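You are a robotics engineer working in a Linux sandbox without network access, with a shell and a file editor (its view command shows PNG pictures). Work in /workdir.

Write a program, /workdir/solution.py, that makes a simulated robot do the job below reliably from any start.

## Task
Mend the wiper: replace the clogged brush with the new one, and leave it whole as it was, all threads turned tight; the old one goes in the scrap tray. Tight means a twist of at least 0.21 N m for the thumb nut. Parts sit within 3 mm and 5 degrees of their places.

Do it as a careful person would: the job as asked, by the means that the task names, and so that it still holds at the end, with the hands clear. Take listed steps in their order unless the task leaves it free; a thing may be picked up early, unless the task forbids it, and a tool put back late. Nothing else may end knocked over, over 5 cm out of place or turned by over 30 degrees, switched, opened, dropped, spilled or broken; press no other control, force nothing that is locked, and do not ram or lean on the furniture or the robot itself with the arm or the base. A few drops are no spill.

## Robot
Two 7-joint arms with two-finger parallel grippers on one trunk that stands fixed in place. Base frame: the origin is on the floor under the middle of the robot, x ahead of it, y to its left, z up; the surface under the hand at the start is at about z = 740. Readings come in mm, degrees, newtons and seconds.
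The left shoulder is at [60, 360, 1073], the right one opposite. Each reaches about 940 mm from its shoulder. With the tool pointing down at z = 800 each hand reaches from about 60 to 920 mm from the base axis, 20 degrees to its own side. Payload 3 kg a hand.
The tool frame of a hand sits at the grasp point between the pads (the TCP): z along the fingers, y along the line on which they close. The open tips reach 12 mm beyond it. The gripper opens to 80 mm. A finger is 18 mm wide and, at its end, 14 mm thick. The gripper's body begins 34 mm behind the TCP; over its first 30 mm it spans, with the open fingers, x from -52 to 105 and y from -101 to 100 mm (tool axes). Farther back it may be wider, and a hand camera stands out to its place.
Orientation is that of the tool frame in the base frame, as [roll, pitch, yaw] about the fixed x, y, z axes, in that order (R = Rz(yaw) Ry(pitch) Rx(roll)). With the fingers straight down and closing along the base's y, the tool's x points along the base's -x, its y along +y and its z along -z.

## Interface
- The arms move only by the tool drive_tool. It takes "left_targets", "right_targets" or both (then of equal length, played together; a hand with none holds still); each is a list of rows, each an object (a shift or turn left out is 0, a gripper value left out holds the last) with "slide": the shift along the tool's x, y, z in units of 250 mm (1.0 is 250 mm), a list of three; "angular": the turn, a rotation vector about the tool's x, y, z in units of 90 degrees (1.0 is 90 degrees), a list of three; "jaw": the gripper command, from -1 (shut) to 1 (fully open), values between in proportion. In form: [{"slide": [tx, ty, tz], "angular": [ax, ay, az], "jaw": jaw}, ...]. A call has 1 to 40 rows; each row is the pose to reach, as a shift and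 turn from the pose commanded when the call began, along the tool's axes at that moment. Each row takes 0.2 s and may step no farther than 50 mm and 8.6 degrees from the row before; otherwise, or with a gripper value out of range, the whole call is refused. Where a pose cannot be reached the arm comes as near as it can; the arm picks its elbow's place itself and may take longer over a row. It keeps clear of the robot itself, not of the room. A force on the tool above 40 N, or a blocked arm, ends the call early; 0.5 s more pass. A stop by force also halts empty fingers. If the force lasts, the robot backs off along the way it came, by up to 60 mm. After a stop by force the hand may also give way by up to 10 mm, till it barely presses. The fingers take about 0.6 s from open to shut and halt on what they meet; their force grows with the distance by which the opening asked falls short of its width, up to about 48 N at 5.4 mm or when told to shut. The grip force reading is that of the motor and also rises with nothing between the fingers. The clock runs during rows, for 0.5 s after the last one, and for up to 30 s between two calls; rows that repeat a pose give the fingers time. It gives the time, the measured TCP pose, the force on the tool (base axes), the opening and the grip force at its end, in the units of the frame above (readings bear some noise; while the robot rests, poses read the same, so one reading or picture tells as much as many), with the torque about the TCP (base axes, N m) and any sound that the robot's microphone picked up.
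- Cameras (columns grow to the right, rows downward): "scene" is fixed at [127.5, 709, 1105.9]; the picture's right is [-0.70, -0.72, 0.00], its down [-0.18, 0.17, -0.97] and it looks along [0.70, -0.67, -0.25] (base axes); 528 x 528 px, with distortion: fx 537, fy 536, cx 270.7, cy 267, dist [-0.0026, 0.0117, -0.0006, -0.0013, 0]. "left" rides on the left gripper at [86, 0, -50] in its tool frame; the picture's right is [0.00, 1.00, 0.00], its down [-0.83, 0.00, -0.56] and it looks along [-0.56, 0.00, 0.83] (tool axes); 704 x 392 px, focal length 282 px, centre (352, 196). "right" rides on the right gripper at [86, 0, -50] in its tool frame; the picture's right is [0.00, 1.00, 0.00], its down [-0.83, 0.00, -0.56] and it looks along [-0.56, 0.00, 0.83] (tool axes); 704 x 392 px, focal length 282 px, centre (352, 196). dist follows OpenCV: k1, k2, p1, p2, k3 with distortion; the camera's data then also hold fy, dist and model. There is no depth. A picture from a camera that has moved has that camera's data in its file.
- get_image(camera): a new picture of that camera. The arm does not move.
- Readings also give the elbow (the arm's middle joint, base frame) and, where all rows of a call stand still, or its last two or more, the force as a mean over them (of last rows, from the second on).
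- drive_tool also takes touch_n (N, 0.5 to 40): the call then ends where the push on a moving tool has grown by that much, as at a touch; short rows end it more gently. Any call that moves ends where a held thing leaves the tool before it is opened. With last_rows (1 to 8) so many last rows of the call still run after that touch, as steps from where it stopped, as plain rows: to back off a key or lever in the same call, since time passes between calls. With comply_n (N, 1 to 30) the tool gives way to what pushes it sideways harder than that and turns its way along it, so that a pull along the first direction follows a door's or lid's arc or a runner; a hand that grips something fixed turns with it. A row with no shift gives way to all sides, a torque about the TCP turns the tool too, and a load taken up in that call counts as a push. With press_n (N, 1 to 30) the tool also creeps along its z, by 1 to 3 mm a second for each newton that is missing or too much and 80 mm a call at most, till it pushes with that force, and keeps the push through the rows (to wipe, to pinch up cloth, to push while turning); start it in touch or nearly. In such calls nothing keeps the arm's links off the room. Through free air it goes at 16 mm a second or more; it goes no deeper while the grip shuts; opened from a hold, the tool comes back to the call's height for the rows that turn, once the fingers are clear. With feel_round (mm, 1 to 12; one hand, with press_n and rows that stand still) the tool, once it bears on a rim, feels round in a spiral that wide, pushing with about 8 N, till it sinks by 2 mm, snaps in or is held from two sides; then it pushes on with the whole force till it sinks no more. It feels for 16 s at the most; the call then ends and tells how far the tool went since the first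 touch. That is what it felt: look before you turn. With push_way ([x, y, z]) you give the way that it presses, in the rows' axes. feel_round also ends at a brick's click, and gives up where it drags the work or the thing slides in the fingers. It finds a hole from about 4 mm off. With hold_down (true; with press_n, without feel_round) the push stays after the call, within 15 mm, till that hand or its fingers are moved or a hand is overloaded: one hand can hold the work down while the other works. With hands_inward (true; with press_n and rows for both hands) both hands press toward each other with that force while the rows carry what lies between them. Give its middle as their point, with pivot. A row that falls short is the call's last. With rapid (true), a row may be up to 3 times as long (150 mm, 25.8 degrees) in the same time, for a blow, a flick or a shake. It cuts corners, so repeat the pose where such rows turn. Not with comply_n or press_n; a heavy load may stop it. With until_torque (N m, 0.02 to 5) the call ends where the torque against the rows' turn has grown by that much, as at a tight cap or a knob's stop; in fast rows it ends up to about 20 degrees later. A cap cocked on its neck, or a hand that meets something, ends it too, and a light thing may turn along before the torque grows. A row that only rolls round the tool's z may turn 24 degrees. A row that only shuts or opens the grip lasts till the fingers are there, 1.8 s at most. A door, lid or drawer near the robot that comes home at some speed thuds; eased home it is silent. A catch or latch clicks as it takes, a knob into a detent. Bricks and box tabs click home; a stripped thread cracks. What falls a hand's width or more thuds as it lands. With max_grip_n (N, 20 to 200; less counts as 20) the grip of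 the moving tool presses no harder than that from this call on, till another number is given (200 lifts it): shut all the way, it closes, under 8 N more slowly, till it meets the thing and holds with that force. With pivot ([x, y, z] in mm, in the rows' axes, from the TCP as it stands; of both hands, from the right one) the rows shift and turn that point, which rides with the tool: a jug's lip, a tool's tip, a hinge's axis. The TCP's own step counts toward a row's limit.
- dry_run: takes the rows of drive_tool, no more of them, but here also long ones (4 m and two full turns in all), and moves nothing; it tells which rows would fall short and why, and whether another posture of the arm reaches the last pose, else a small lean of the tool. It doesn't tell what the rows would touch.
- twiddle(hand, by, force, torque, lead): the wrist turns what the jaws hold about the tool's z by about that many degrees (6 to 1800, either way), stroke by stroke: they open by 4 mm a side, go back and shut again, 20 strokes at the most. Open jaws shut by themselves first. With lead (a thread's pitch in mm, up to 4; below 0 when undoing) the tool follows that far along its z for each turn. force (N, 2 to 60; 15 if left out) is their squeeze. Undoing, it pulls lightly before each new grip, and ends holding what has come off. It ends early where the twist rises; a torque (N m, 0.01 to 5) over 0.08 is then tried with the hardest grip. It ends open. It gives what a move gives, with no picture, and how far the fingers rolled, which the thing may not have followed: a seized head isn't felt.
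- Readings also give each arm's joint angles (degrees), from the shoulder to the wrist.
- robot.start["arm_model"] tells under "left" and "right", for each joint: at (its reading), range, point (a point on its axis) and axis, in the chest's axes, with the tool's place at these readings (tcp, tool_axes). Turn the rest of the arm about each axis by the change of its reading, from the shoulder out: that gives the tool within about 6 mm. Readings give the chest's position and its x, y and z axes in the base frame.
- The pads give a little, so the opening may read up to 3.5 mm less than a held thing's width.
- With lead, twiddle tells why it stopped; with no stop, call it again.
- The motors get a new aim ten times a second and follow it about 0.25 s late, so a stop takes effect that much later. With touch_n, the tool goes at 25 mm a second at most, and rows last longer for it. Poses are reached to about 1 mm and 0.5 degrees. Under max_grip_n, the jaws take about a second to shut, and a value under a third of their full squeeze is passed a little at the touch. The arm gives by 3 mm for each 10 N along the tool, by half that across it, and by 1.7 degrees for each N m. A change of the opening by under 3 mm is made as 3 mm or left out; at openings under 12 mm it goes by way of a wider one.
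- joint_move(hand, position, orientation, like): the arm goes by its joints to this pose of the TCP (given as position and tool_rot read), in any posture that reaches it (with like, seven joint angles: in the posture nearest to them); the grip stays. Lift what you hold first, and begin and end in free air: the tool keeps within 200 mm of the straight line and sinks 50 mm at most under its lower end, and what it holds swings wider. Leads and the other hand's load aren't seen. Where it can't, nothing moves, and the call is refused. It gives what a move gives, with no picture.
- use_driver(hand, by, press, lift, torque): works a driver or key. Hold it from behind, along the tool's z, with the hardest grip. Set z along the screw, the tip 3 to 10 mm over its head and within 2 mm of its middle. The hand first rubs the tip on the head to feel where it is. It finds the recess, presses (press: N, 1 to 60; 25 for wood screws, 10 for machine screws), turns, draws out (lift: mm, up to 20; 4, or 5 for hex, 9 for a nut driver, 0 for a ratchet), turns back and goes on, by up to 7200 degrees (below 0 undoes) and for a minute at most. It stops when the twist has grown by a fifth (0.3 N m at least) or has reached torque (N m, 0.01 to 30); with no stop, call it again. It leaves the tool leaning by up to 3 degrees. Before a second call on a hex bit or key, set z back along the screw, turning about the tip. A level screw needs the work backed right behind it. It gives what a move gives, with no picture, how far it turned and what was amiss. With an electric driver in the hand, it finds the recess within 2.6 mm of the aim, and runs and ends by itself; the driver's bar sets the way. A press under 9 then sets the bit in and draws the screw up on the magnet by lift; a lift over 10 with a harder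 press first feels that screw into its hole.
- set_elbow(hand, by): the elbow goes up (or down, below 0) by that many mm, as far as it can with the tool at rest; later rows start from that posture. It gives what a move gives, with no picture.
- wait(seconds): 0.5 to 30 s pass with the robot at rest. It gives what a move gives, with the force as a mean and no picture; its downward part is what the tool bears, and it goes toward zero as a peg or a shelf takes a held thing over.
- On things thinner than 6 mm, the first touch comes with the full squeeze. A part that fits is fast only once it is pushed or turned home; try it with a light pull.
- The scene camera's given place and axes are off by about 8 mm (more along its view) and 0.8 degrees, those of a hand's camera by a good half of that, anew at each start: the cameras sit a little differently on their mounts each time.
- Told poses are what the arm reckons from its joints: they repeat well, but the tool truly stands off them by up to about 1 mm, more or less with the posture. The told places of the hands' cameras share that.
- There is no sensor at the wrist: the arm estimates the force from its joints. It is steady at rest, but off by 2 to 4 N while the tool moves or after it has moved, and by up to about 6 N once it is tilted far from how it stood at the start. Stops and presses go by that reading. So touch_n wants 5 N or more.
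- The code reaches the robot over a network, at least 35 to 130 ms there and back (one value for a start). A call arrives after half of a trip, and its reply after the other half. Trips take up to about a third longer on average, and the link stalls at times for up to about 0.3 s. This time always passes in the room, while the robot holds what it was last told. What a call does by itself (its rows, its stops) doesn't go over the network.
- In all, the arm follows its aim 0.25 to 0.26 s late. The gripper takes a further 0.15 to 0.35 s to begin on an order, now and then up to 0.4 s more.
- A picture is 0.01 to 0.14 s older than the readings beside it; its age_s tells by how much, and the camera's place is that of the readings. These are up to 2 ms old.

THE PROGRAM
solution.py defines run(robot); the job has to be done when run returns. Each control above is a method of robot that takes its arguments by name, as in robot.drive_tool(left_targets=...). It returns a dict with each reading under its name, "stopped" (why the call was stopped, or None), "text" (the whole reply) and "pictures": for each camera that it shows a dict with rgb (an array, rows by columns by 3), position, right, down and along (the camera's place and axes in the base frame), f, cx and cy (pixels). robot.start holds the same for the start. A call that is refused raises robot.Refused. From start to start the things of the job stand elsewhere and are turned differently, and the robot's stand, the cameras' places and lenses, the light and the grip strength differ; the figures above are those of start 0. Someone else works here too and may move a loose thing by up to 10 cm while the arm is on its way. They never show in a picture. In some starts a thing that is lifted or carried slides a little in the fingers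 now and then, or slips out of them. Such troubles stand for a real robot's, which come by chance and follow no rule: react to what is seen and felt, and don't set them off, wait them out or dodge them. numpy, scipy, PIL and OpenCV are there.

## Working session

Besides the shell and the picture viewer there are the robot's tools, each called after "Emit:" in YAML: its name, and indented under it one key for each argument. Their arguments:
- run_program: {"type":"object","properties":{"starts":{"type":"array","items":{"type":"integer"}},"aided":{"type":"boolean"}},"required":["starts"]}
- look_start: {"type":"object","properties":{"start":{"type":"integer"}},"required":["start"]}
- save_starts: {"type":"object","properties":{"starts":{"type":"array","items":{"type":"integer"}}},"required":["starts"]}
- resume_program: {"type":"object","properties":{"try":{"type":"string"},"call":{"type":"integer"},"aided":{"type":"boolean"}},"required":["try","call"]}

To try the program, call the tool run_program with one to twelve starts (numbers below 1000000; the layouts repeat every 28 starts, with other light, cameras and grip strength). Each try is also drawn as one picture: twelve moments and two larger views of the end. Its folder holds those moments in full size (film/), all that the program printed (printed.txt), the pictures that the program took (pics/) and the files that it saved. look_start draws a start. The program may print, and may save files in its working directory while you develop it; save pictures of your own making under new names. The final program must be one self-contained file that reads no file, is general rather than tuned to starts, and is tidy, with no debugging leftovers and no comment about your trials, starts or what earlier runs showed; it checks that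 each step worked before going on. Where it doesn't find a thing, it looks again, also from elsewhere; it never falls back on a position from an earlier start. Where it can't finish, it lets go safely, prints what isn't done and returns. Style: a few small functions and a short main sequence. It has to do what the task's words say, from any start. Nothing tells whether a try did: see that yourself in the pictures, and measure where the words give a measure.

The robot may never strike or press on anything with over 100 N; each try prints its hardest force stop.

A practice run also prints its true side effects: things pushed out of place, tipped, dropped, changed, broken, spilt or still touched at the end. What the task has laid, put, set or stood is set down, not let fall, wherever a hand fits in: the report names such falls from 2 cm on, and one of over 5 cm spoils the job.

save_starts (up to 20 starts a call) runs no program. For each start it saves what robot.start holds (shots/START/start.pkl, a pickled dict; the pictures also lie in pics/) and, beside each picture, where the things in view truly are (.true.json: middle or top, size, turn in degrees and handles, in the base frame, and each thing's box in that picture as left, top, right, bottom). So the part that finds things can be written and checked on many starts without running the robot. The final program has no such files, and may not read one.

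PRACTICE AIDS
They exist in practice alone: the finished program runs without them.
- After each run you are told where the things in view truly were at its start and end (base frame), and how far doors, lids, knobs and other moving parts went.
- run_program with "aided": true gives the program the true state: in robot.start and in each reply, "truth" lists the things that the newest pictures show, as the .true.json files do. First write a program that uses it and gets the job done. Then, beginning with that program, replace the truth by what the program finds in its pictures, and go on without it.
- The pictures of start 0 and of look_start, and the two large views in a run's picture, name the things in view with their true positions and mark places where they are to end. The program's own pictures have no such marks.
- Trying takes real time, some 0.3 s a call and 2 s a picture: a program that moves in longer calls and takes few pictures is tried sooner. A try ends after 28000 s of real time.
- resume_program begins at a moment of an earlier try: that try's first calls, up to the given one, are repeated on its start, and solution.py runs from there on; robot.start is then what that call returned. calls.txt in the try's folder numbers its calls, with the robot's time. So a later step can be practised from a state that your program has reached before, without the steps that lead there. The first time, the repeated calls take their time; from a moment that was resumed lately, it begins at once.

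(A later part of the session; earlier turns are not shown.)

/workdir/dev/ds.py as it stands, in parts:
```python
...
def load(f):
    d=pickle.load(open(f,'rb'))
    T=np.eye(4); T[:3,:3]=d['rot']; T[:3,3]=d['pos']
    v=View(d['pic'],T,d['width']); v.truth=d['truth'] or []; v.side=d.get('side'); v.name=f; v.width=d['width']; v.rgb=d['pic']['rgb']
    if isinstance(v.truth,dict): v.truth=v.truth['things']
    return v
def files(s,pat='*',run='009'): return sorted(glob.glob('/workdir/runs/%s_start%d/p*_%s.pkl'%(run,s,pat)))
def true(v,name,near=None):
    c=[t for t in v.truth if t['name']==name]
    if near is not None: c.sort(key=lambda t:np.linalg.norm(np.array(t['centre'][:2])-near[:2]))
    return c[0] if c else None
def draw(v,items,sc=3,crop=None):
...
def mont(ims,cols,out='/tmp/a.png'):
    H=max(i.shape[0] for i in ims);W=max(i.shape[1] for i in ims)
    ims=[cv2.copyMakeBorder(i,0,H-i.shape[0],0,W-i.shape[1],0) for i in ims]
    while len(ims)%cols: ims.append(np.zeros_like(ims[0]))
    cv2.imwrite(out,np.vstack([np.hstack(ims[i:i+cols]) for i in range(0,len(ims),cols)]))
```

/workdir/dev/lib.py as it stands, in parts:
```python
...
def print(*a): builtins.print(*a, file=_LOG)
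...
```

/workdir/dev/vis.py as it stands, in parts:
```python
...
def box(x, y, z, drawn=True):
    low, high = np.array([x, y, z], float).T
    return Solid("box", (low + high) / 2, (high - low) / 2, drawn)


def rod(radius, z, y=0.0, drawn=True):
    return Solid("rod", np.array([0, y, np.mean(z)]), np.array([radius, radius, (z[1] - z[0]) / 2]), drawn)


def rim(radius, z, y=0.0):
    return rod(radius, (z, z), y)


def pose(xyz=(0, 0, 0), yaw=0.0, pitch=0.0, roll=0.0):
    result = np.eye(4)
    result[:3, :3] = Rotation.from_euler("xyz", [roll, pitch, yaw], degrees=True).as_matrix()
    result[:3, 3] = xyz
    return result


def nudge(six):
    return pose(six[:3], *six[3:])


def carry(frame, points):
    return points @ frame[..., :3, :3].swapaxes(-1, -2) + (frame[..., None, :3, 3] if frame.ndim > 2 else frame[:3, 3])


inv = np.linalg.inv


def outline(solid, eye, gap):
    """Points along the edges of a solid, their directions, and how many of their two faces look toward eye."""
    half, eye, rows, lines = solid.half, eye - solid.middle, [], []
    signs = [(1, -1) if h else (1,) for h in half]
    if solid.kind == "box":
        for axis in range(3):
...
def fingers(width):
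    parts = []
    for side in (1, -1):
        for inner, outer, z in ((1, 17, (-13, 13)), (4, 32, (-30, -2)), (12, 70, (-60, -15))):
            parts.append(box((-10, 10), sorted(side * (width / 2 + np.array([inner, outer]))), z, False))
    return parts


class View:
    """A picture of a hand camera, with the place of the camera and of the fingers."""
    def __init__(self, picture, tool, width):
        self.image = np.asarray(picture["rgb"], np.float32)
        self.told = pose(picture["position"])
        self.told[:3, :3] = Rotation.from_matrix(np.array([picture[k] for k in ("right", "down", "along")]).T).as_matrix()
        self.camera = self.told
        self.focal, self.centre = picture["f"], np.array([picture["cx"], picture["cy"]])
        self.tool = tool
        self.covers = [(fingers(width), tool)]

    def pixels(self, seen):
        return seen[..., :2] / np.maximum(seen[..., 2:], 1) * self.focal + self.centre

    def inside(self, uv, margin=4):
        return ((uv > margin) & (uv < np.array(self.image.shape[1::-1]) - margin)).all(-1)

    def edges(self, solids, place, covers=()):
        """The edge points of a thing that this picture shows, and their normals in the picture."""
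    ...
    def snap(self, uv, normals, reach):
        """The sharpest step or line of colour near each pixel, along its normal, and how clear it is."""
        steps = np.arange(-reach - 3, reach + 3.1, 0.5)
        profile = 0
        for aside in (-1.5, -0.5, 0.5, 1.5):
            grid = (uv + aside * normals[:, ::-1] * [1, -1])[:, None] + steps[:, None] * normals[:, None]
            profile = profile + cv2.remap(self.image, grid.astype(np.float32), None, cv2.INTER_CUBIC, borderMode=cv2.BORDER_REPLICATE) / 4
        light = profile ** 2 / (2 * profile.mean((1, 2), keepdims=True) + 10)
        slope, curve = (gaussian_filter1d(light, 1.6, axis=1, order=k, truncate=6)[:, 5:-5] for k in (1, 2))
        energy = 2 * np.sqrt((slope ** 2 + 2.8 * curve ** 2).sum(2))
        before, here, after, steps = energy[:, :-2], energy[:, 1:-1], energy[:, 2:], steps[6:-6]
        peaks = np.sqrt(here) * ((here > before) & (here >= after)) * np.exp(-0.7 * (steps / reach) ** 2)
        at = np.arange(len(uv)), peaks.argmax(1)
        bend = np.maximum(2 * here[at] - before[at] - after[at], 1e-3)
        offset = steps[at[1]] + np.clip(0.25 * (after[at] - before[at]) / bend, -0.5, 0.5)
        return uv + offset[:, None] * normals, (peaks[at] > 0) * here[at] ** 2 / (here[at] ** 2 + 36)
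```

```bash
cd /workdir/dev && export OMP_NUM_THREADS=1 OPENBLAS_NUM_THREADS=1 && python - <<'E'
s=open('vis.py').read()
s=s.replace('''def pose(xyz=(0, 0, 0), yaw=0.0, pitch=0.0, roll=0.0):
    result = np.eye(4)
    result[:3, :3] = Rotation.from_euler("xyz", [roll, pitch, yaw], degrees=True).as_matrix()
    result[:3, 3] = xyz
    return result


def nudge(six):
    return pose(six[:3], *six[3:])
''','''def nudge(six):
    """The frames for rows of x, y, z, yaw, pitch and roll."""
    six = np.asarray(six, float)
    frames = np.tile(np.eye(4), six.shape[:-1] + (1, 1))
    frames[..., :3, :3] = Rotation.from_euler("ZYX", six[..., 3:], degrees=True).as_matrix()
    frames[..., :3, 3] = six[..., :3]
    return frames


def pose(xyz=(0, 0, 0), yaw=0.0, pitch=0.0, roll=0.0):
    return nudge([*xyz, yaw, pitch, roll])


def moved(solids, by):
    return [solid._replace(middle=solid.middle + by) for solid in solids]
''')
s=s.replace('''        self.covers = [(fingers(width), tool)]
''','''        self.covers = [(fingers(width), tool)]
        soft = np.log(cv2.GaussianBlur(self.image, (0, 0), 1.0) + 30)
        slope = cv2.Sobel(soft, -1, 1, 0) + 1j * cv2.Sobel(soft, -1, 0, 1)
        twice, power = (slope ** 2).sum(2), (abs(slope) ** 2).sum(2)
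        field = cv2.GaussianBlur(np.dstack([twice.real, twice.imag, power]), (0, 0), 1.0)
        self.grain = (field[..., 0] + 1j * field[..., 1]) / (field[..., 2] + 0.08)
''')
s+='''
    def match(self, solids, place, trials, covers=()):
        """For each trial place near place: how well the thing's edges lie on edges of the picture (0 to 1)."""
        points, normals = self.edges(solids, place, covers)
        every = 1 + len(points) // 250
        points, normals = points[::every], normals[::every]
        uv = self.pixels(carry(inv(self.camera) @ trials, points))
        column, row = np.clip(np.rint(uv).astype(int), 0, np.array(self.grain.shape[::-1]) - 1).T
        agree = (self.grain[row, column].T * (normals @ [1, -1j]) ** 2).real * self.inside(uv)
        return agree.sum(1) / (len(points) + 5)


def spread(ranges, steps):
    """A grid of nudges that spans the ranges."""
    axes = [np.arange(-int(r / s), int(r / s) + 1) * s for r, s in zip(ranges, steps)]
    return np.array(list(itertools.product(*axes)), float)


def fit(sights, start, slack, reaches=(4, 3, 2, 2)):
    """The parameters that lay edges best on pictures; sights(x) lists view, camera, solids, place and covers."""
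    x = np.array(start, float)
    for reach in reaches:
        seen = []
        for view, camera, solids, place, covers in sights(x):
            view.camera = camera
            points, normals = view.edges(solids, place, covers)
            seen.append((points, normals, *view.snap(view.pixels(carry(inv(camera) @ place, points)), normals, reach)))

        def misses(x):
            return np.concatenate([weight * ((view.pixels(carry(inv(camera) @ place, points)) - uv) * normals).sum(1)
                                   for (view, camera, _, place, _), (points, normals, uv, weight) in zip(sights(x), seen)])

        slopes = np.array([misses(x + step) - misses(x) for step in np.eye(len(x)) * 0.01]).T / 0.01
        base, change, pull = misses(x), np.zeros(len(x)), (1 / np.array(slack, float)) ** 2
        for _ in range(8):
            trust = 1 / (1 + ((base + slopes @ change) * 3.5 / reach) ** 2)
            change = np.linalg.solve((slopes.T * trust) @ slopes + np.diag(pull), pull * (start - x) - (slopes.T * trust) @ base)
        x += change
    return x


def settle(view, solids, place, about, ranges, slack, covers=()):
    """Seeks a thing near place, shifting and turning it in the frame about; gives its place and how well it fits."""
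    rest = inv(about) @ place
    step = np.linalg.norm(place[:3, 3] + solids[0].middle - view.camera[:3, 3]) / 130
    grid = spread(ranges, [step] * 3 + [1.5 * step] * 3)
    start = grid[view.match(solids, place, about @ nudge(grid) @ rest, covers).argmax()]
    x = fit(lambda x: [(view, view.camera, solids, about @ nudge(x) @ rest, covers)], start, slack)
    place = about @ nudge(x) @ rest
    return place, view.match(solids, place, place[None], covers)[0]


BODY = [box((-58.9, 58.9), (-84.4, 84.4), (13.6, 13.6)), box((-21.2, 21.2), (-59.4, 59.4), (49.5, 49.5)),
        box((-22.5, -22.5), (-35, 35), (23.1, 41.1)), box((-21, 21), (-59, 59), (0, 49), False),
        box((-11.9, 11.9), (-59.8, 59.8), (50, 58)), box((12, 55.3), (-13, 13), (54.5, 54.5)),
        box((-11.9, 11.9), (-59.8, 59.8), (58, 70)), rod(3.8, (50, 122), 36), rod(3.8, (50, 122), -36)]
BRUSH = [box((-11.9, 11.9), (-59.8, 59.8), (0, 12)), rim(4.5, 12, 36), rim(4.5, 12, -36), box((-45, -12), (-27, 27), (0, 12.5), False)]
SLEEVE = [rod(11.9, (0.5, 19.5)), rim(4.4, 19)]
GUARD = [box((-34, 27.9), (-60, 60), (0, 4.5)), box((-34, -29.5), (-19.8, 19.8), (4.5, 25.5)), rim(4.5, 4.5, 36), rim(4.5, 4.5, -36)]
NUT = [rod(13.6, (6.1, 15.9)), rod(7.4, (0.3, 6.1)), rim(5.3, 15.9), rim(4.2, 14.9)]
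'''
s=s.replace('''        steps = np.arange(-reach - 3''','''        if not len(uv):
            return uv, np.zeros(0)
        steps = np.arange(-reach - 3''')
open('vis.py','w').write(s)
E
cat >> ds.py <<'E'
HE=pickle.load(open('/workdir/dev/he.pkl','rb'))
def tpose(t):
    n=t['name'];P=pose(t['centre'],t['yaw']+90)
    return P@pose({'wiper block':(0,0,-62),'brush':(15.5,0,-6),'clogged brush':(15.5,0,-6),'finger guard':(3,0,-13),'thumb nut':(0,0,-8),'spacer sleeve':(0,0,-10)}[n])
SOL={'brush':BRUSH,'clogged brush':BRUSH,'finger guard':GUARD,'thumb nut':NUT,'spacer sleeve':SLEEVE}
SEAT={'brush':70,'clogged brush':70,'finger guard':102.2,'thumb nut':106.8,'spacer sleeve':82.1}
def scene(v):
    W=tpose(true(v,'wiper block'));sol=list(BODY);held=None
    for t in v.truth:
        if t['name'] not in SOL: continue
        P=tpose(t);q=(inv(W)@P)[:3,3]
        isheld=v.width<60 and np.linalg.norm(np.array(t['centre'])-v.tool[:3,3])<(35 if 'guard' in t['name'] or 'brush' in t['name'] else 14) and any(k in v.name for k in('grip','held','hover','_in','pick','tight')) and t['name'].split()[-1] in v.name.replace('old','brush').replace('new','brush')
        if isheld: held=t
        elif abs(q[0])<3 and abs(q[1])<40 and abs(q[2]-SEAT[t['name']])<2.5:
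            sol+=moved(SOL[t['name']],[0,36*np.round(q[1]/36),SEAT[t['name']]])
    return W,sol,held
def loadc(f,s):
    v=load(f)
    if (s,v.side) not in HE: return None
    v.camera=v.told@nudge(HE[s,v.side]);return v
def six(P): return np.r_[P[:3,3],Rotation.from_matrix(P[:3,:3]).as_euler('ZYX',degrees=True)]
E
cat > t6.py <<'E'
from ds import *
import sys,time
ims=[]
for s in map(int,sys.argv[1].split(',')):
  for f in files(s):
    if not any(k in f for k in sys.argv[2].split(',')): continue
    v=loadc(f,s)
    if v is None or true(v,'wiper block') is None: continue
    W,sol,held=scene(v);cov=[];t0=time.time();txt=''
    if held:
        H,hs=settle(v,SOL[held['name']],tpose(held),v.tool,[3,0,3,0,4,0],[5,.3,5,.5,5,.5]);cov=[(SOL[held['name']],H)]
    P,sc=settle(v,sol,W,W,[4,4,0,2,0,0],[5,5,.7,3,.1,.1],cov)
    tip=P@pose([0,0,120])
    if held:
        q=six(inv(P)@H);q[1]-=36*np.round(q[1]/36)
        if 'nut' in held['name'] or 'sleeve' in held['name']: q[3]=0
        txt='%.2f rel %s'%(hs,q)
    print(s,f.split('/')[-1][:-4].ljust(18),v.side[0],six(tip)[:4]-np.r_[W[:2,3].round(),860,0],'%.2f'%sc,txt)
    if len(sys.argv)>3: ims.append(draw(v,[(sol,P,cov)]+cov,2))
if ims: mont(ims[:9],3)
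E
time python t6.py 1 cal,over,grip,hover,_in,held3,done,turn,tight
```

```text
1 p001_cal           l [-0.54  0.09 -0.67  0.  ] 0.64 
1 p002_cal           l [-0.32  0.06 -1.12  0.05] 0.62 
1 p003_cal           l [-0.39 -0.27 -1.06 -0.01] 0.65 
1 p004_cal           l [-0.26 -0.12 -1.13 -0.03] 0.71 
1 p005_cal           l [-0.31 -0.12 -0.9   0.05] 0.65 
1 p006_nut_over      l [-0.06 -0.15 -1.72 -0.11] 0.63 
1 p007_nut_grip      l [ 0.04  0.56 -1.22 -0.3 ] 0.62 0.71 rel [ -0.08   0.59 113.98   0.     0.13  -0.16]
1 p008_nut_grip      l [ 0.02  0.04 -1.08 -0.29] 0.66 0.69 rel [ -0.11  -1.71 132.86   0.     0.32  -0.15]
1 p012_nut_over      l [ 0.13  0.13 -1.43 -0.25] 0.79 
1 p013_nut_grip      l [-0.3   0.36 -0.97 -0.29] 0.61 0.59 rel [ -0.08  -0.24 114.28   0.     0.07  -0.65]
1 p014_nut_grip      l [-0.06  0.39 -0.99 -0.28] 0.63 0.58 rel [ -0.06   0.52 133.23   0.     0.85   0.03]
1 p018_guard_over    l [-0.35  0.21 -0.93 -0.28] 0.64 
1 p019_guard_grip    l [ 0.04  0.31 -0.77 -0.34] 0.59 0.77 rel [ -0.16   0.19 102.5    0.52   0.49   0.06]
1 p023_sleeve_over   l [-0.21  0.32 -1.16 -0.46] 0.68 
1 p024_sleeve_grip   l [-0.22  0.25 -1.18 -0.46] 0.70 0.56 rel [-0.18 -0.27 82.55  0.   -0.37  0.08]
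1 p028_sleeve_over   l [-0.16  0.19 -1.64 -0.29] 0.68 
1 p029_sleeve_grip   l [-0.21  0.23 -1.13 -0.21] 0.71 0.56 rel [-0.67  0.4  82.52  0.   -0.56 -0.09]
1 p033_cal           r [ 0.01  0.2   0.06 -0.56] 0.64 
1 p034_cal           r [ 0.31  0.28 -0.45 -0.57] 0.66 
1 p035_cal           r [ 0.06  0.49 -0.17 -0.56] 0.64 
1 p036_cal           r [ 0.25 -0.22 -0.03 -0.36] 0.71 
1 p037_cal           r [ 0.2   0.05 -0.42 -0.4 ] 0.69 
1 p038_old_over      r [-0.15  0.31 -0.55 -0.68] 0.45 
1 p039_old_grip      r [ 0.32 -0.14 -0.93 -0.4 ] 0.57 0.69 rel [ 0.37 -0.22 70.81  0.22  0.06 -0.08]
1 p043_new_over      l [-2.81 -2.81  0.    0.  ] 0.00 
1 p044_new_grip      l [-2.66 -2.66  0.    0.  ] 0.00 0.90 rel [105.19 -12.15   2.82 -10.07  -0.17  -0.04]
1 p046_new_hover     l [ 0.86 -0.12 -1.43 -0.4 ] 0.46 0.70 rel [ -1.25   0.25 130.62   0.27  -0.65  -0.04]
1 p047_new_in        l [-0.61 -0.27 -2.05 -0.47] 0.54 0.64 rel [ 0.57  0.59 70.96  0.44 -0.47 -0.31]
1 p048_new_done      l [ 0.27 -0.46 -1.27 -0.46] 0.43 
1 p051_sleeve_held3  l [-0.2   0.34 -0.8  -0.27] 0.65 0.60 rel [ -0.44  -0.9  139.7    0.    -0.54  -0.27]
1 p052_sleeve_hover  l [-0.28  0.31 -0.87 -0.36] 0.64 0.54 rel [ -1.12  -1.09 131.52   0.     1.87   0.23]
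1 p053_sleeve_in     l [-0.23  0.22 -1.07 -0.33] 0.70 0.59 rel [-0.41  0.38 82.45  0.   -0.71 -0.11]
1 p054_sleeve_done   l [-0.09  0.29 -0.77 -0.33] 0.63 
1 p057_sleeve_held3  l [-0.27  0.84 -0.88 -0.23] 0.65 0.61 rel [ -0.33  -0.59 136.82   0.     1.96   0.36]
1 p058_sleeve_hover  l [-0.28  0.43 -0.54 -0.3 ] 0.68 0.60 rel [ -1.44   0.25 130.33   0.     2.32   0.04]
1 p059_sleeve_in     l [-0.32  0.48 -0.8  -0.2 ] 0.68 0.57 rel [-0.4  -0.57 82.04  0.   -0.58  0.04]
1 p060_sleeve_done   l [-0.31  0.03 -0.46 -0.2 ] 0.66 
1 p063_guard_held3   l [-0.77 -2.96  0.09  0.42] 0.47 0.82 rel [-43.17   3.37 143.5   -0.41   0.22   0.18]
1 p064_guard_hover   l [ 0.2   0.33 -0.49 -0.38] 0.53 0.82 rel [ -0.59  -0.09 130.32   0.43   0.35   0.15]
1 p065_guard_in      l [ 0.38  0.31 -0.62 -0.28] 0.58 0.79 rel [ -0.27  -0.61 102.59   0.49   0.38   0.29]
1 p066_guard_done    l [ 0.15  0.1  -1.03 -0.13] 0.64 
1 p069_nut_held3     l [-0.18 -0.27 -0.96 -0.08] 0.75 0.67 rel [ -0.99   0.8  140.32   0.     0.46  -0.23]
1 p070_nut_hover     l [ 0.13 -0.06 -0.78 -0.05] 0.72 0.68 rel [ -0.76  -0.7  129.85   0.     0.47  -0.29]
1 p071_nut_in        l [ 0.08 -0.01 -1.17 -0.11] 0.79 0.67 rel [ -0.04   0.68 114.21   0.     0.24  -0.24]
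1 p072_nut_turn      l [-0.51  0.02 -1.07 -0.17] 0.66 
1 p073_nut_turn      l [-0.76 -0.71 -1.22 -0.38] 0.67 
1 p074_nut_turn      l [-1.02 -0.68 -0.99 -0.38] 0.62 
1 p075_nut_turn      l [-1.14 -0.88 -1.01 -0.32] 0.63 
1 p076_nut_turn      l [-1.1   0.8  -0.72 -0.23] 0.64 
1 p077_nut_tight     l [-0.42 -0.25 -1.16  0.93] 0.66 0.72 rel [  0.42   0.29 106.8    0.    -0.03   0.05]
1 p078_nut_done      l [-0.29 -0.37 -0.63  0.94] 0.68 
1 p081_nut_held3     l [-0.42 -0.11 -1.06  1.01] 0.62 0.59 rel [  0.01   0.1  136.35   0.     0.91   0.18]
1 p082_nut_hover     l [-0.56  0.01 -0.94  1.03] 0.62 0.57 rel [ -0.02   0.48 128.93   0.     1.43   0.53]
1 p083_nut_in        l [-0.47  0.15 -1.07  1.04] 0.62 0.57 rel [  0.6    0.14 114.12   0.     0.23   0.12]
1 p084_nut_turn      l [-0.3   0.25 -1.19  1.02] 0.57 
1 p085_nut_turn      l [-0.11  0.21 -0.98  0.97] 0.59 
1 p086_nut_turn      l [-0.5   0.03 -1.05  0.97] 0.58 
1 p087_nut_turn      l [-0.3   0.04 -1.15  1.03] 0.59 
1 p088_nut_turn      l [-0.27  0.24 -1.04  0.94] 0.56 
1 p089_nut_tight     l [ 0.08 -0.11 -1.21  0.11] 0.72 0.73 rel [  0.77  -0.93 106.47   0.    -0.08  -1.01]
1 p090_nut_done      l [-0.07 -0.23 -0.89  0.34] 0.65 
real	0m6.414s
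user	0m6.188s
sys	0m0.192s
```

```bash
cd /workdir; python - <<'E'
import re,numpy as np
np.set_printoptions(suppress=True,precision=1,linewidth=150)
n=0
for l in open('runs/009_start1/log.txt'):
    if l.startswith('## snap'): 
        t=l.split(); n=int(t[2]); 
        if 44<=n<=53 or 68<=n<=71: print('   ',t[3])
    m=re.match(r'go \[(.*?)\] -> \[(.*?)\] \[(.*?)\] F \[(.*?)\]',l)
    if m and (44<=n<=52 or 68<=n<=71):
        a,b=[np.array(m.group(i).split(),float) for i in (1,2)]
        print(a,b-a,m.group(3),m.group(4))
E
grep -n "commanded" runs/009_start1/log.txt | head -3; python - <<'E'
import pickle
d=pickle.load(open('/workdir/shots/0/start.pkl','rb')); print(d.keys()); print(d['text'])
E
```

```text
    new_grip
[818.2 365.4 915. ] [-1.9 -0.9 -0.9] 179.9, -19.7, -9.9 -0.3 -0.4 -2.2
[689.  50. 915.] [-1.2 -1.3 -0.3] -179.7, -20.0, -0.5  1.2 -1.3 -3. 
[689.  50. 895.] [-1.2 -1.1 -1.4] -179.7, -20.0, -0.5  2.6 -0.8 -3.4
    new_held
[714.5  51.  895. ] [-1.7 -0.8 -1.3] 179.9, -19.8, 0.1  2.1 -0.3 -1.3
[714.5  51.  886. ] [-1.5 -0.9 -1.1] 179.9, -19.8, 0.1  2.3 -0.2 -2.1
    new_hover
[715.  51. 886.] [-1.3 -1.2 -1.7] 179.9, -19.8, 0.1  1.7  0.4 -2.1
[715.  51. 823.] [-1.3 -0.5  1.6] -180.0, -19.8, 0.0  1.1 -1.2  0.4
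    new_in
[713.7  50.5 824.6] [0. 0. 0.] -180.0, -19.8, 0.1  0.8 -1.3  0.5
[713.7  50.5 904.6] [-0.3  0.2 -0.5] -179.8, -19.7, -0.1  1.   0.1 -1.5
    new_done
[713.7  50.5 915. ] [-0.3 -0.7 -0.7] -179.8, -19.7, 0.0  1.1  0.3 -2. 
[686.8 162.8 915. ] [-0.6 -0.9 -0.1] -180.0, -0.2, 89.9  0.6 -0.5 -2. 
[660. 275. 915.] [ 0.  -0.7  0.6] 179.8, 0.0, -179.9  0.7 -1.6 -0.7
[660. 275. 820.] [0.9 0.1 1.3] 179.8, 0.0, 179.9 -1.2  1.  -0.1
    sleeve_look
[671. 274. 790.] [0.2 0.1 0.7] 179.8, 0.0, 179.9  0.9 -0.1 -2.5
[671. 274. 759.] [ 0.  -0.2  0.7] 179.8, 0.0, 179.9  0.4  0.2 -1.2
[671. 274. 759.] [-0.1 -0.1  0.5] 179.8, 0.0, 179.9  0.5  0.2 -1.5
    sleeve_pick
[671. 274. 915.] [ 0.  -0.5 -0.2] 179.7, -0.1, 179.9  1.6 -0.9 -4.2
[744.  86. 915.] [-0.4 -0.4  0.6] 179.7, 0.0, 179.9  1.3 -2.  -3.2
[744.  86. 895.] [ 0.  -0.8 -0.1] 179.7, 0.0, 179.9  1.9 -1.5 -3.4
    sleeve_held3
[744.  86. 895.] [-0.1 -0.6  0.1] 179.8, 0.0, 179.9  1.9 -1.6 -3.2
[744.  86. 886.] [ 0.1 -0.5  0.4] 179.8, 0.0, 179.9  2.  -0.7 -2.5
    sleeve_hover
[744.  87. 886.] [-0.2 -0.2  0.3] 179.8, 0.0, 179.9  2.  -0.4 -3.1
[744.  87. 834.] [ 0.2 -0.4  3.4] 179.8, 0.0, 179.9  0.6 -2.2  0. 
    sleeve_in
    nut_pick
[613. 282. 915.] [-1.3  0.  -0.7] 179.9, -0.1, -179.9  1.2 -1.1 -2.5
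[744.  86. 915.] [-0.4 -0.5 -0.6] 180.0, -0.1, -95.4  1.5  2.5 -2.6
[744.  86. 895.] [-0.5  0.6 -0.1] 180.0, 0.0, -94.9  1.7 -0.7 -2.5
    nut_held3
[744.  85. 895.] [-0.3  0.  -0.5] 180.0, 0.0, -94.9  2.5 -0.5 -2.8
[744.  85. 885.] [-0.5  0.1 -0.6] 180.0, 0.0, -94.9  2.6 -1.  -3. 
    nut_hover
[744.  86. 885.] [-0.5  0.5 -0.5] 180.0, 0.0, -94.9  2.7 -1.  -3.4
[744.  86. 866.] [0.3 0.3 2.7] -179.9, 0.0, -94.9 3.3 0.7 0.9
    nut_in
[744.   86.  868.7] [0.3 0.3 0. ] 180.0, 0.0, -94.9  6.3 -1.2 -3.9
38:   >> stopped in row 2 (left hand): the force on the tool changed by as much as was asked; the commanded pose now lies on the row's line, as far along as the tool got
63:   >> stopped in row 2 (left hand): the force on the tool changed by as much as was asked; the commanded pose now lies on the row's line, as far along as the tool got
90:   >> stopped in row 2 (left hand): the force on the tool changed by as much as was asked; the commanded pose now lies on the row's line, as far along as the tool got
dict_keys(['stopped', 'text', 'time_s', 'left_position', 'left_tool_rot', 'left_force', 'left_wrist_torque', 'left_grip_width', 'left_gripper_force', 'left_joint angles', 'left_elbow', 'right_position', 'right_tool_rot', 'right_force', 'right_wrist_torque', 'right_grip_width', 'right_gripper_force', 'right_joint angles', 'right_elbow', 'chest position', 'chest axes', 'pictures', 'arm_model'])
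time_s: 0.0
left_position: [536.3, 308.6, 1018.6]
left_tool_rot: [180.0, 0.0, -180.0]
left_force: [0.0, 0.0, 0.0]
left_wrist_torque: [0.0, 0.0, 0.0]
left_grip_width: 80.0
left_gripper_force: 0.1
left_joint angles: [2.5, -8.0, 3.6, 136.0, 0.6, 51.9, 5.7]
left_elbow: [97.0, 353.0, 1396.8]
right_position: [625.6, -235.1, 1059.5]
right_tool_rot: [-180.0, 0.0, -180.0]
right_force: [0.0, 0.0, 0.0]
right_wrist_torque: [0.0, 0.0, 0.0]
right_grip_width: 80.0
right_gripper_force: 0.0
right_joint angles: [7.8, 5.9, 4.8, 112.9, -0.5, 61.2, 12.9]
right_elbow: [171.9, -338.1, 1378.9]
chest position: [-0.0, 0.0, 1072.9]
chest axes: [[1.0, 0.0, 0.0], [0.0, 1.0, 0.0], [0.0, 0.0, 1.0]]
```

```bash
cd /workdir/dev && cat > arm.py <<'E'


DOWN = pose(pitch=180)


def up(height):
    return pose((0, 0, height))


def heading(frame):
    return np.degrees(np.arctan2(-frame[0, 1], frame[1, 1]))


def row(step, jaw=None):
    turn = Rotation.from_matrix(step[:3, :3]).as_rotvec(degrees=True)
    result = {"slide": (step[:3, 3] / 250).tolist(), "angular": (turn / 90).tolist()}
    return result if jaw is None else {**result, "jaw": jaw / 40 - 1}


class Hand:
    def __init__(self, robot, side):
        self.robot, self.side, self.sign = robot, side, 1 if side == "left" else -1
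        self.mount = np.eye(4)
        self.read(robot.start)

    def read(self, reply):
        roll, pitch, yaw = reply[self.side + "_tool_rot"]
        self.tool = pose(reply[self.side + "_position"], yaw, pitch, roll)
        self.width = reply[self.side + "_grip_width"]
        self.twist = reply[self.side + "_wrist_torque"][2]
        self.reply = reply
        return reply["stopped"]

    def drive(self, rows, **options):
        return self.read(self.robot.drive_tool(**{self.side + "_targets": rows}, **options))

    def wind(self, frame):
        """The frame's heading, within the range that the wrist turns through."""
        return (heading(frame) + 180 + 60 * self.sign) % 360 - 180 - 60 * self.sign

    def go(self, target, jaw=None, step=45, **options):
        """Moves in a straight line; tells why it stopped short, if it did."""
        start, first, last = self.tool, self.wind(self.tool), self.wind(target)
        leans = [(pose(yaw=-yaw) @ frame)[:3, :3] for yaw, frame in ((first, start), (last, target))]
        lean = Rotation.from_matrix(leans[1] @ leans[0].T).as_rotvec()
        way = target[:3, 3] - start[:3, 3]
        count = int(max(np.linalg.norm(way) / step, (abs(last - first) + np.degrees(np.linalg.norm(lean))) / 8)) + 1
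        path = []
        for share in np.linspace(0, 1, count + 1):
            path.append(pose(start[:3, 3] + share * way, first + share * (last - first)))
            path[-1][:3, :3] = path[-1][:3, :3] @ Rotation.from_rotvec(share * lean).as_matrix() @ leans[0]
        for begin in range(0, count, 20):
            stopped = self.drive([row(inv(path[begin]) @ frame, jaw) for frame in path[begin + 1:begin + 21]], **options)
            if stopped:
                return stopped

    def look(self):
        reply = self.robot.get_image(camera=self.side)
        self.read(reply)
        view = View(reply["pictures"][self.side], self.tool, self.width)
        view.camera = view.told @ self.mount
        return view
E
cat > x1.py <<'E'

import builtins
_LOG = open("log.txt", "w", buffering=1)
def log(*a): builtins.print(*a, file=_LOG)
np.set_printoptions(suppress=True, precision=2, linewidth=170)
def nut(h):
    h.look(); T=h.reply['truth']; T=T['things'] if isinstance(T,dict) else T
    n=sorted([t for t in T if t['name']=='thumb nut'],key=lambda t:-t['centre'][1])[0]
    w=[t for t in T if t['name']=='wiper block'][0]
    return n['centre'][2],n['yaw'],w['centre'][:2],w['yaw']
def run(robot):
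    h=Hand(robot,'left'); h.mount=nudge([-0.9,-2.84,-7.22,-0.39,-0.18,0.08])
    W=pose((744.7,49.9,739))
    sol=BODY+moved(BRUSH,[0,0,70])+moved(GUARD,[0,0,102.2])+moved(NUT,[0,36,106.8])+moved(NUT,[0,-36,106.8])
    def centre(yaw,z=121):
        nonlocal W
        for i in range(4):
            W,sc=settle(h.look(),sol,W,W,[3,3,0,2,0,0],[5,5,.7,3,.1,.1])
            T=W@pose((0,36,z),yaw)@DOWN
            e=T[:3,3]-h.tool[:3,3]; log('centre',e,sc)
            if np.linalg.norm(e[:2])<.25 and abs(e[2])<1: break
            h.go(T,step=15)
    h.go(W@pose((0,36,160),30)@DOWN,jaw=38)
    centre(30)
    def turn(d,n,tag,img=1):
        for i in range(n):
            h.drive([row(pose(yaw=-d))])
            log(tag,'yaw %.1f'%heading(h.tool),'T %.3f'%h.twist,h.reply['left_force'],h.width,h.reply['left_gripper_force'],nut(h) if i%img==img-1 else '')
    turn(-2,4,'open cw',9); turn(2,4,'open ccw',9)
    h.drive([row(np.eye(4),0)])
    turn(-2,8,'cw',2)
    turn(2,14,'ccw',2); turn(5,8,'ccw',2)
    turn(-5,7,'cw',2); turn(-2,24,'cw',2)
    log(h.reply['text'])
    h.drive([row(np.eye(4),38)]); centre(20)
    h.drive([row(np.eye(4),0)]); turn(5,12,'ccw',4); h.drive([row(np.eye(4),38)]); centre(70)
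    for i in range(2):
        h.read(robot.twiddle(hand='left',by=80,force=30,torque=0.3,lead=1.25)); log(h.reply['text']); log(nut(h)); centre(70)
    h.go(up(50)@h.tool)
E
cd /workdir; cat dev/vis.py dev/arm.py dev/x1.py > solution.py; grep -n "twiddle" runs/00[3-8]*/solution.py | head -5
```

```text
runs/004_start0/solution.py:71:    L.call('twiddle', hand='left', by=-90, force=30, torque=0.6, lead=-1.25)
runs/004_start0/solution.py:73:    L.call('twiddle', hand='left', by=-360, force=15, lead=-1.25)
runs/004_start0/solution.py:75:    L.call('twiddle', hand='left', by=-720, force=15, lead=-1.25)
```

Emit:
run_program:
  starts: [1]
  aided: true

```text
start 1: the program crashed; ended at 2 s after 2 calls; force stops 0; side effects: none; picture: runs/012_start1/film.png
truly, at the start (base frame, mm): orange flap bar middle [766.0, 50.0, 794.0], turned -90.0 degrees; spacer bar middle [745.0, 50.0, 804.0], turned -90.0 degrees; brush middle [832.0, 363.0, 750.0], turned -100.0 degrees; spacer sleeve middle [745.0, 14.0, 832.0], turned -90.0 degrees; finger guard middle [742.0, 50.0, 855.0], turned -90.0 degrees; thumb nut middle [745.0, 86.0, 855.0], turned -90.0 degrees; thumb nut middle [745.0, 14.0, 855.0], turned -90.0 degrees; clogged brush middle [729.0, 50.0, 816.0], turned -90.0 degrees; scrap top [795.0, -250.0, 744.0], turned -90.0 degrees; scrap tray middle [795.0, -250.0, 755.0], turned -90.0 degrees; parts tray middle [650.0, 320.0, 746.0], turned -90.0 degrees; wiper block middle [745.0, 50.0, 802.0], turned -90.0 degrees; spares tray middle [833.0, 363.0, 747.0], turned -103.0 degrees
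truly, at the end (base frame, mm): orange flap bar middle [766.0, 50.0, 794.0], turned -90.0 degrees; spacer bar middle [745.0, 50.0, 804.0], turned -90.0 degrees; brush middle [832.0, 363.0, 750.0], turned -100.0 degrees; spacer sleeve middle [745.0, 14.0, 832.0], turned -90.0 degrees; finger guard middle [742.0, 50.0, 855.0], turned -90.0 degrees; thumb nut middle [745.0, 86.0, 855.0], turned -90.0 degrees; thumb nut middle [745.0, 14.0, 855.0], turned -90.0 degrees; clogged brush middle [729.0, 50.0, 816.0], turned -90.0 degrees; scrap top [795.0, -250.0, 744.0], turned -90.0 degrees; wiper block middle [745.0, 50.0, 802.0], turned -90.0 degrees; parts tray middle [650.0, 320.0, 746.0], turned -90.0 degrees; leaflet middle [1029.0, -59.0, 873.0], turned -97.0 degrees; scrap tray middle [795.0, -250.0, 755.0], turned -90.0 degrees; spares tray middle [833.0, 363.0, 747.0], turned -103.0 degrees
Traceback (most recent call last):
  File "solution.py", line 304, in run
    centre(30)
    ~~~~~~^^^^
  File "solution.py", line 298, in centre
    W,sc=settle(h.look(),sol,W,W,[3,3,0,2,0,0],[5,5,.7,3,.1,.1])
                ~~~~~~^^
  File "solution.py", line 277, in look
    self.read(reply)
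    ~~~~~~~~~^^^^^^^
  File "solution.py", line 245, in read
    roll, pitch, yaw = reply[self.side + "_tool_rot"]
                       ~~~~~^^^^^^^^^^^^^^^^^^^^^^^^^
KeyError: 'left_tool_rot'
```

```bash
cd /workdir/dev && python - <<'E'
from ds import *
for s in (0,1,6,20):
  for side in ('left','right'):
    M=np.array([six(inv(v.tool)@v.told) for v in map(load,files(s)[:45]) if v.side==side])
    if len(M): print(s,side,M.mean(0).round(3).tolist(),M.std(0))
E
python - <<'E'
s=open('arm.py').read()
s=s.replace('''        reply = self.robot.get_image(camera=self.side)
        self.read(reply)
''','''        reply = self.reply2 = self.robot.get_image(camera=self.side)
''')
open('arm.py','w').write(s)
E
sed -i "s/T=h.reply\['truth'\]/T=h.reply2['truth']/" x1.py; cd ..; cat dev/vis.py dev/arm.py dev/x1.py > solution.py
```

```text
0 left [86.199, 0.234, -50.433, 89.954, -0.077, -34.213] [0.24 0.18 0.31 0.03 0.04 0.06]
0 right [86.069, -0.078, -50.693, 89.896, -0.002, -34.222] [0.24 0.32 0.26 0.06 0.07 0.05]
1 left [86.281, -0.012, -50.434, 89.96, 0.024, -34.214] [0.21 0.24 0.35 0.03 0.04 0.04]
1 right [86.244, 0.21, -50.328, 89.973, -0.009, -34.215] [0.22 0.19 0.29 0.05 0.05 0.03]
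6 left [86.203, 0.05, -50.35, 89.995, 0.011, -34.19] [0.19 0.23 0.23 0.05 0.06 0.07]
6 right [86.224, -0.047, -50.588, 90.003, 0.006, -34.181] [0.21 0.22 0.18 0.03 0.05 0.09]
20 right [86.109, -0.053, -50.52, 89.949, 0.039, -34.202] [0.2  0.28 0.19 0.05 0.03 0.04]
```

Emit:
run_program:
  starts: [1]
  aided: true

```text
start 1: the program ran to its end; ended at 123 s after 160 calls; force stops 0; side effects: none; picture: runs/013_start1/film.png
truly, at the start (base frame, mm): orange flap bar middle [766.0, 50.0, 794.0], turned -90.0 degrees; spacer bar middle [745.0, 50.0, 804.0], turned -90.0 degrees; brush middle [832.0, 363.0, 750.0], turned -100.0 degrees; spacer sleeve middle [745.0, 14.0, 832.0], turned -90.0 degrees; finger guard middle [742.0, 50.0, 855.0], turned -90.0 degrees; thumb nut middle [745.0, 86.0, 855.0], turned -90.0 degrees; thumb nut middle [745.0, 14.0, 855.0], turned -90.0 degrees; clogged brush middle [729.0, 50.0, 816.0], turned -90.0 degrees; scrap top [795.0, -250.0, 744.0], turned -90.0 degrees; scrap tray middle [795.0, -250.0, 755.0], turned -90.0 degrees; parts tray middle [650.0, 320.0, 746.0], turned -90.0 degrees; wiper block middle [745.0, 50.0, 802.0], turned -90.0 degrees; spares tray middle [833.0, 363.0, 747.0], turned -103.0 degrees
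truly, at the end (base frame, mm): orange flap bar middle [767.0, 50.0, 794.0], turned -90.0 degrees; spacer bar middle [745.0, 50.0, 804.0], turned -90.0 degrees; brush middle [832.0, 363.0, 750.0], turned -100.0 degrees; spacer sleeve middle [745.0, 14.0, 832.0], turned -90.0 degrees; finger guard middle [742.0, 50.0, 855.0], turned -90.0 degrees; thumb nut middle [745.0, 86.0, 855.0], turned -110.0 degrees; thumb nut middle [745.0, 14.0, 855.0], turned -90.0 degrees; clogged brush middle [730.0, 50.0, 816.0], turned -90.0 degrees; scrap top [795.0, -250.0, 744.0], turned -90.0 degrees; wiper block middle [745.0, 50.0, 802.0], turned -90.0 degrees; parts tray middle [650.0, 320.0, 746.0], turned -90.0 degrees; leaflet middle [1029.0, -59.0, 873.0], turned -97.0 degrees; scrap tray middle [795.0, -250.0, 755.0], turned -90.0 degrees; spares tray middle [833.0, 363.0, 747.0], turned -103.0 degrees
```

```bash
cd /workdir; cut -c1-220 runs/013_start1/log.txt | grep -v -E "^(right_|chest|left_elbow|left_joint)"
```

```text
centre [ -0.25  -0.24 -39.46] 0.691815185350412
centre [0.11 0.62 0.42] 0.6749569837383802
centre [-0.35 -0.21 -0.42] 0.667193426671198
centre [0.12 0.13 1.08] 0.681587338076276
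open cw yaw 28.2 T -0.030 [2.2, -1.6, -1.4] 38.4 0.1 
open cw yaw 25.9 T 0.000 [0.9, -0.3, -1.6] 38.4 0.1 
open cw yaw 24.1 T 0.000 [0.3, -1.2, -1.7] 38.4 0.1 
open cw yaw 22.2 T -0.070 [-0.7, -1.3, -1.8] 38.4 0.1 
open ccw yaw 24.1 T -0.090 [0.8, -1.6, -1.8] 38.4 0.1 
open ccw yaw 26.0 T -0.030 [1.4, -0.4, -2.3] 38.4 0.1 
open ccw yaw 28.0 T -0.050 [1.6, -1.3, -2.4] 38.4 0.0 
open ccw yaw 30.0 T -0.010 [1.7, -0.2, -2.5] 38.4 0.1 
cw yaw 28.1 T 0.100 [-1.0, 1.6, 2.0] 27.2 42.9 
cw yaw 26.3 T 0.040 [1.4, -0.3, 0.0] 27.2 42.9 (855.0, -94.0, [745.0, 50.0], -90.0)
cw yaw 24.3 T 0.050 [1.1, 0.1, 0.4] 27.2 43.1 
cw yaw 22.4 T 0.150 [0.5, 0.2, 1.0] 27.2 43.1 (855.0, -97.0, [745.0, 50.0], -90.0)
cw yaw 20.5 T 0.280 [-1.4, 1.7, 3.7] 27.2 43.2 
cw yaw 18.3 T 0.290 [-0.5, 2.2, 1.3] 27.2 43.2 (855.0, -101.0, [745.0, 50.0], -90.0)
cw yaw 16.4 T 0.140 [1.5, -0.4, -1.8] 27.2 43.1 
cw yaw 14.6 T 0.160 [-1.3, 1.6, 0.7] 27.2 43.2 (855.0, -104.0, [745.0, 50.0], -90.0)
ccw yaw 15.6 T -0.290 [1.6, -0.3, -1.4] 27.2 43.2 
ccw yaw 17.8 T -0.110 [-1.7, 2.8, 0.4] 27.2 43.4 (855.0, -101.0, [745.0, 50.0], -90.0)
ccw yaw 19.8 T -0.180 [1.4, 0.0, -1.6] 27.2 43.0 
ccw yaw 21.8 T -0.090 [-0.3, 0.7, -0.8] 27.2 42.5 (855.0, -98.0, [745.0, 50.0], -90.0)
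ccw yaw 23.9 T -0.070 [-1.4, 1.5, 0.0] 27.2 42.8 
ccw yaw 26.0 T 0.050 [-0.6, 0.4, 0.3] 27.2 43.2 (855.0, -93.0, [745.0, 50.0], -90.0)
ccw yaw 27.9 T 0.000 [4.7, -1.4, -2.1] 27.2 43.2 
ccw yaw 30.0 T -0.050 [0.4, 1.2, 0.5] 27.2 42.9 (855.0, -89.0, [745.0, 50.0], -90.0)
ccw yaw 32.0 T -0.080 [-1.1, 0.1, 0.7] 27.2 42.3 
ccw yaw 34.0 T -0.040 [-0.4, -0.9, -0.5] 27.2 42.8 (855.0, -85.0, [745.0, 50.0], -90.0)
ccw yaw 36.1 T -0.080 [2.8, -2.6, -1.4] 27.2 43.1 
ccw yaw 38.1 T -0.040 [2.1, -2.1, -1.0] 27.2 42.5 (855.0, -81.0, [745.0, 50.0], -90.0)
ccw yaw 39.9 T -0.120 [1.2, -2.1, 0.4] 27.2 42.6 
ccw yaw 41.9 T -0.080 [-0.1, -1.6, 1.5] 27.2 43.0 (855.0, -78.0, [745.0, 50.0], -90.0)
ccw yaw 47.2 T -0.030 [1.3, -0.9, 0.2] 27.2 43.5 
ccw yaw 52.1 T 0.060 [1.0, -1.9, 0.1] 27.2 42.7 (855.0, -67.0, [745.0, 50.0], -90.0)
ccw yaw 57.1 T -0.080 [-0.3, -1.0, 1.0] 27.2 42.9 
ccw yaw 62.1 T 0.030 [0.6, -2.1, 0.2] 27.2 42.6 (855.0, -57.0, [745.0, 50.0], -90.0)
ccw yaw 67.1 T -0.040 [0.0, -1.6, 1.0] 27.2 43.0 
ccw yaw 72.1 T -0.020 [2.8, -3.1, 0.8] 27.2 42.7 (855.0, -47.0, [745.0, 50.0], -90.0)
ccw yaw 77.1 T 0.060 [-0.3, -1.4, 0.9] 27.2 43.2 
ccw yaw 82.3 T 0.070 [-0.7, -0.6, 3.3] 27.2 43.2 (855.0, -37.0, [745.0, 50.0], -90.0)
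cw yaw 77.3 T 0.040 [2.0, -0.7, 0.0] 27.2 43.0 
cw yaw 72.0 T 0.060 [1.3, -0.3, 1.0] 27.2 42.9 (855.0, -47.0, [745.0, 50.0], -90.0)
cw yaw 67.0 T -0.070 [2.6, 0.1, -1.1] 27.2 43.4 
cw yaw 62.2 T 0.000 [-0.1, 2.3, 0.1] 27.2 42.9 (855.0, -57.0, [745.0, 50.0], -90.0)
cw yaw 57.2 T -0.050 [1.2, 0.5, -0.5] 27.2 43.5 
cw yaw 52.2 T -0.020 [1.0, -1.1, -0.4] 27.2 42.9 (855.0, -67.0, [745.0, 50.0], -90.0)
cw yaw 47.0 T -0.030 [2.7, -0.6, -2.2] 27.2 43.1 
cw yaw 45.0 T 0.010 [2.7, 0.4, -2.7] 27.2 43.2 
cw yaw 43.2 T 0.070 [1.5, 1.4, -2.6] 27.2 43.2 (855.0, -76.0, [745.0, 50.0], -90.0)
cw yaw 41.2 T 0.030 [3.1, 0.6, -2.7] 27.2 43.2 
cw yaw 39.2 T 0.020 [4.7, 0.1, -2.4] 27.2 43.2 (855.0, -80.0, [745.0, 50.0], -90.0)
cw yaw 37.2 T 0.090 [1.3, 1.3, -2.1] 27.2 42.5 
cw yaw 35.3 T 0.110 [1.1, 1.3, -0.8] 27.2 43.1 (855.0, -84.0, [745.0, 50.0], -90.0)
cw yaw 33.3 T 0.040 [2.9, -0.9, -1.4] 27.2 43.2 
cw yaw 31.4 T 0.000 [1.0, -0.4, -0.9] 27.2 43.2 (855.0, -88.0, [745.0, 50.0], -90.0)
cw yaw 29.4 T 0.040 [2.0, -0.5, -0.5] 27.2 43.3 
cw yaw 27.3 T 0.090 [3.5, -1.6, -0.6] 27.2 42.9 (855.0, -92.0, [745.0, 50.0], -90.0)
cw yaw 25.5 T 0.060 [1.2, -0.1, -0.7] 27.2 43.2 
cw yaw 23.5 T 0.110 [0.8, 0.5, -0.7] 27.2 42.7 (855.0, -96.0, [745.0, 50.0], -90.0)
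cw yaw 21.5 T 0.120 [0.1, 0.6, 0.3] 27.2 43.3 
cw yaw 19.4 T 0.130 [0.2, 0.2, 0.2] 27.2 42.9 (855.0, -100.0, [745.0, 50.0], -90.0)
cw yaw 17.5 T 0.070 [2.7, -0.6, -0.7] 27.2 43.1 
cw yaw 15.6 T 0.210 [0.7, -0.4, -1.0] 27.2 43.0 (855.0, -103.0, [745.0, 50.0], -90.0)
cw yaw 13.7 T 0.150 [3.9, -3.2, 0.0] 27.2 43.1 
cw yaw 11.4 T 0.150 [1.4, -1.3, 0.2] 27.2 43.2 (855.0, -106.0, [745.0, 50.0], -90.0)
cw yaw 9.6 T 0.220 [0.9, -0.5, 0.2] 27.2 42.6 
cw yaw 7.5 T 0.140 [2.5, -2.4, -1.0] 27.2 43.0 (855.0, -106.0, [745.0, 50.0], -90.0)
cw yaw 5.5 T 0.050 [1.1, -1.6, 0.4] 27.0 43.4 
cw yaw 3.3 T -0.020 [2.2, -2.9, -0.2] 26.8 42.6 (855.0, -106.0, [745.0, 50.0], -90.0)
cw yaw 1.2 T 0.040 [1.4, -1.3, -1.1] 26.8 43.2 
cw yaw -0.3 T 0.190 [-0.7, -0.9, -0.6] 26.6 43.3 (855.0, -107.0, [745.0, 50.0], -90.0)
time_s: 65.9
left_position: [745.0, 85.9, 860.7]
left_tool_rot: [180.0, -0.1, 179.7]
left_force: [-0.7, -0.9, -0.6]
left_wrist_torque: [0.01, 0.04, 0.19]
left_grip_width: 26.6
left_gripper_force: 43.3
left joints allow a turn about the tool's z of: [250.0, -110.0]
centre [-0.19  0.19 -0.77] 0.6611920021608618
centre [-0.38 -0.27 -0.49] 0.6877951479034699
centre [ 0.31 -0.5   0.99] 0.672565837655835
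centre [ 0.3   0.47 -0.34] 0.664354762860041
ccw yaw 24.9 T -0.050 [1.5, -0.9, -0.8] 26.8 43.2 
ccw yaw 29.7 T -0.030 [0.6, 1.4, -0.3] 26.6 42.8 
ccw yaw 35.0 T 0.000 [-1.4, 0.7, -0.1] 26.6 43.2 
ccw yaw 39.7 T -0.090 [1.0, 0.8, -1.9] 26.6 42.5 (855.0, -94.0, [745.0, 50.0], -90.0)
ccw yaw 45.1 T -0.070 [3.2, -0.9, -2.6] 26.6 43.2 
ccw yaw 49.9 T -0.090 [3.0, -1.6, -2.6] 26.6 43.3 
ccw yaw 55.2 T 0.030 [1.8, -1.6, -2.8] 26.6 43.0 
ccw yaw 60.0 T 0.110 [2.5, -1.0, -2.2] 26.6 42.9 (855.0, -74.0, [745.0, 50.0], -90.0)
ccw yaw 65.1 T 0.070 [3.0, -1.0, -1.4] 26.6 42.8 
ccw yaw 70.3 T 0.100 [3.3, -0.4, -1.0] 26.6 43.2 
ccw yaw 75.2 T -0.010 [0.8, -1.0, -0.4] 26.6 43.2 
ccw yaw 80.1 T 0.000 [3.3, -0.7, -1.4] 26.6 43.0 (855.0, -54.0, [745.0, 50.0], -90.0)
centre [-0.15  0.78 -0.14] 0.6636674318180876
centre [-0.36 -1.05  0.66] 0.6746425524747433
centre [ 0.1   0.57 -0.62] 0.7039863720248518
centre [1.01 0.07 0.48] 0.6944381095442311
time_s: 102.5
left_position: [744.8, 85.7, 861.0]
left_tool_rot: [180.0, -0.2, -123.2]
left_force: [0.8, -0.5, -1.4]
left_mean force: [0.87, -0.55, -1.44]
left_wrist_torque: [0.12, 0.06, 0.04]
left_grip_width: 42.8
left_gripper_force: 0.0
fingers rolled: 41.0
strokes: 2
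stopped: the twist at the wrist rose to the torque asked for
(855.0, -108.0, [745.0, 50.0], -90.0)
centre [-0.05  0.44 -1.02] 0.7036501516502502
centre [-0.17 -0.37  0.2 ] 0.7064574390402633
centre [0.08 0.24 0.06] 0.7075968251414786
centre [ 0.12 -0.08 -0.45] 0.7063588629346705
time_s: 119.1
left_position: [744.7, 85.6, 860.4]
left_tool_rot: [-180.0, 0.4, -124.7]
left_force: [1.7, -0.7, 0.0]
left_mean force: [1.76, -0.64, -0.05]
left_wrist_torque: [0.06, 0.13, -0.02]
left_grip_width: 42.8
left_gripper_force: 0.1
fingers rolled: 2.0
strokes: 2
stopped: the twist at the wrist rose to the torque asked for
(855.0, -110.0, [745.0, 50.0], -90.0)
centre [-0.06  0.4  -0.61] 0.6985439473665424
centre [-0.52  0.09  0.22] 0.6947405632676863
centre [ 0.12 -0.14 -0.01] 0.6813237149147952
```

```bash
cd /workdir/dev && python - <<'E'
s=open('x1.py').read()
a=s.index("    h.go(W@pose((0,36,160)")
s=s[:a]+'''    MT=nudge([86.2,0,-50.45,90,0,-34.2])
    def P(): return (h.look().told@inv(MT))[:3,3]
    h.go(W@pose((0,36,160),70)@DOWN,jaw=38)
    for d in ([0,0,-10],[.5,0,0],[0,.5,0],[0,0,0],[-.5,0,0],[0,0,-3],[0,0,0]):
        h.go(pose(d)@h.tool); a=h.tool[:3,3]; b=P(); c=P(); h.read(robot.wait(seconds=.5)); e=h.tool[:3,3]; f=P(); h.read(robot.wait(seconds=1)); log(d,a,b-a,c-a,e-a,f-a,h.tool[:3,3]-a)
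    centre(70)
    def short(): return [l for l in h.reply['text'].split('\\n') if not l.startswith(('left_','right_','chest','left joints'))]
    for tq in (.35,.4,.5,.6,.8):
        h.read(robot.twiddle(hand='left',by=40,force=60,torque=tq,lead=1.25)); log(tq,short(),nut(h)); centre(70)
    centre(20)
    h.drive([row(np.eye(4),0)]); h.read(robot.wait(seconds=1)); log('grip',heading(h.tool),h.twist,h.width)
    for i in range(40):
        h.drive([row(pose(yaw=-1))]); t=h.twist
        log('ccw %.1f'%(heading(h.tool)-i-1),t,h.width,nut(h) if i%4==3 else '')
    h.drive([row(np.eye(4),38)])
    h.go(up(50)@h.tool)
'''
s=s.replace("; log('centre',e,sc)","")
open('x2.py','w').write(s)
E
cd ..; cat dev/vis.py dev/arm.py dev/x2.py > solution.py
```

```text
(no output)
```

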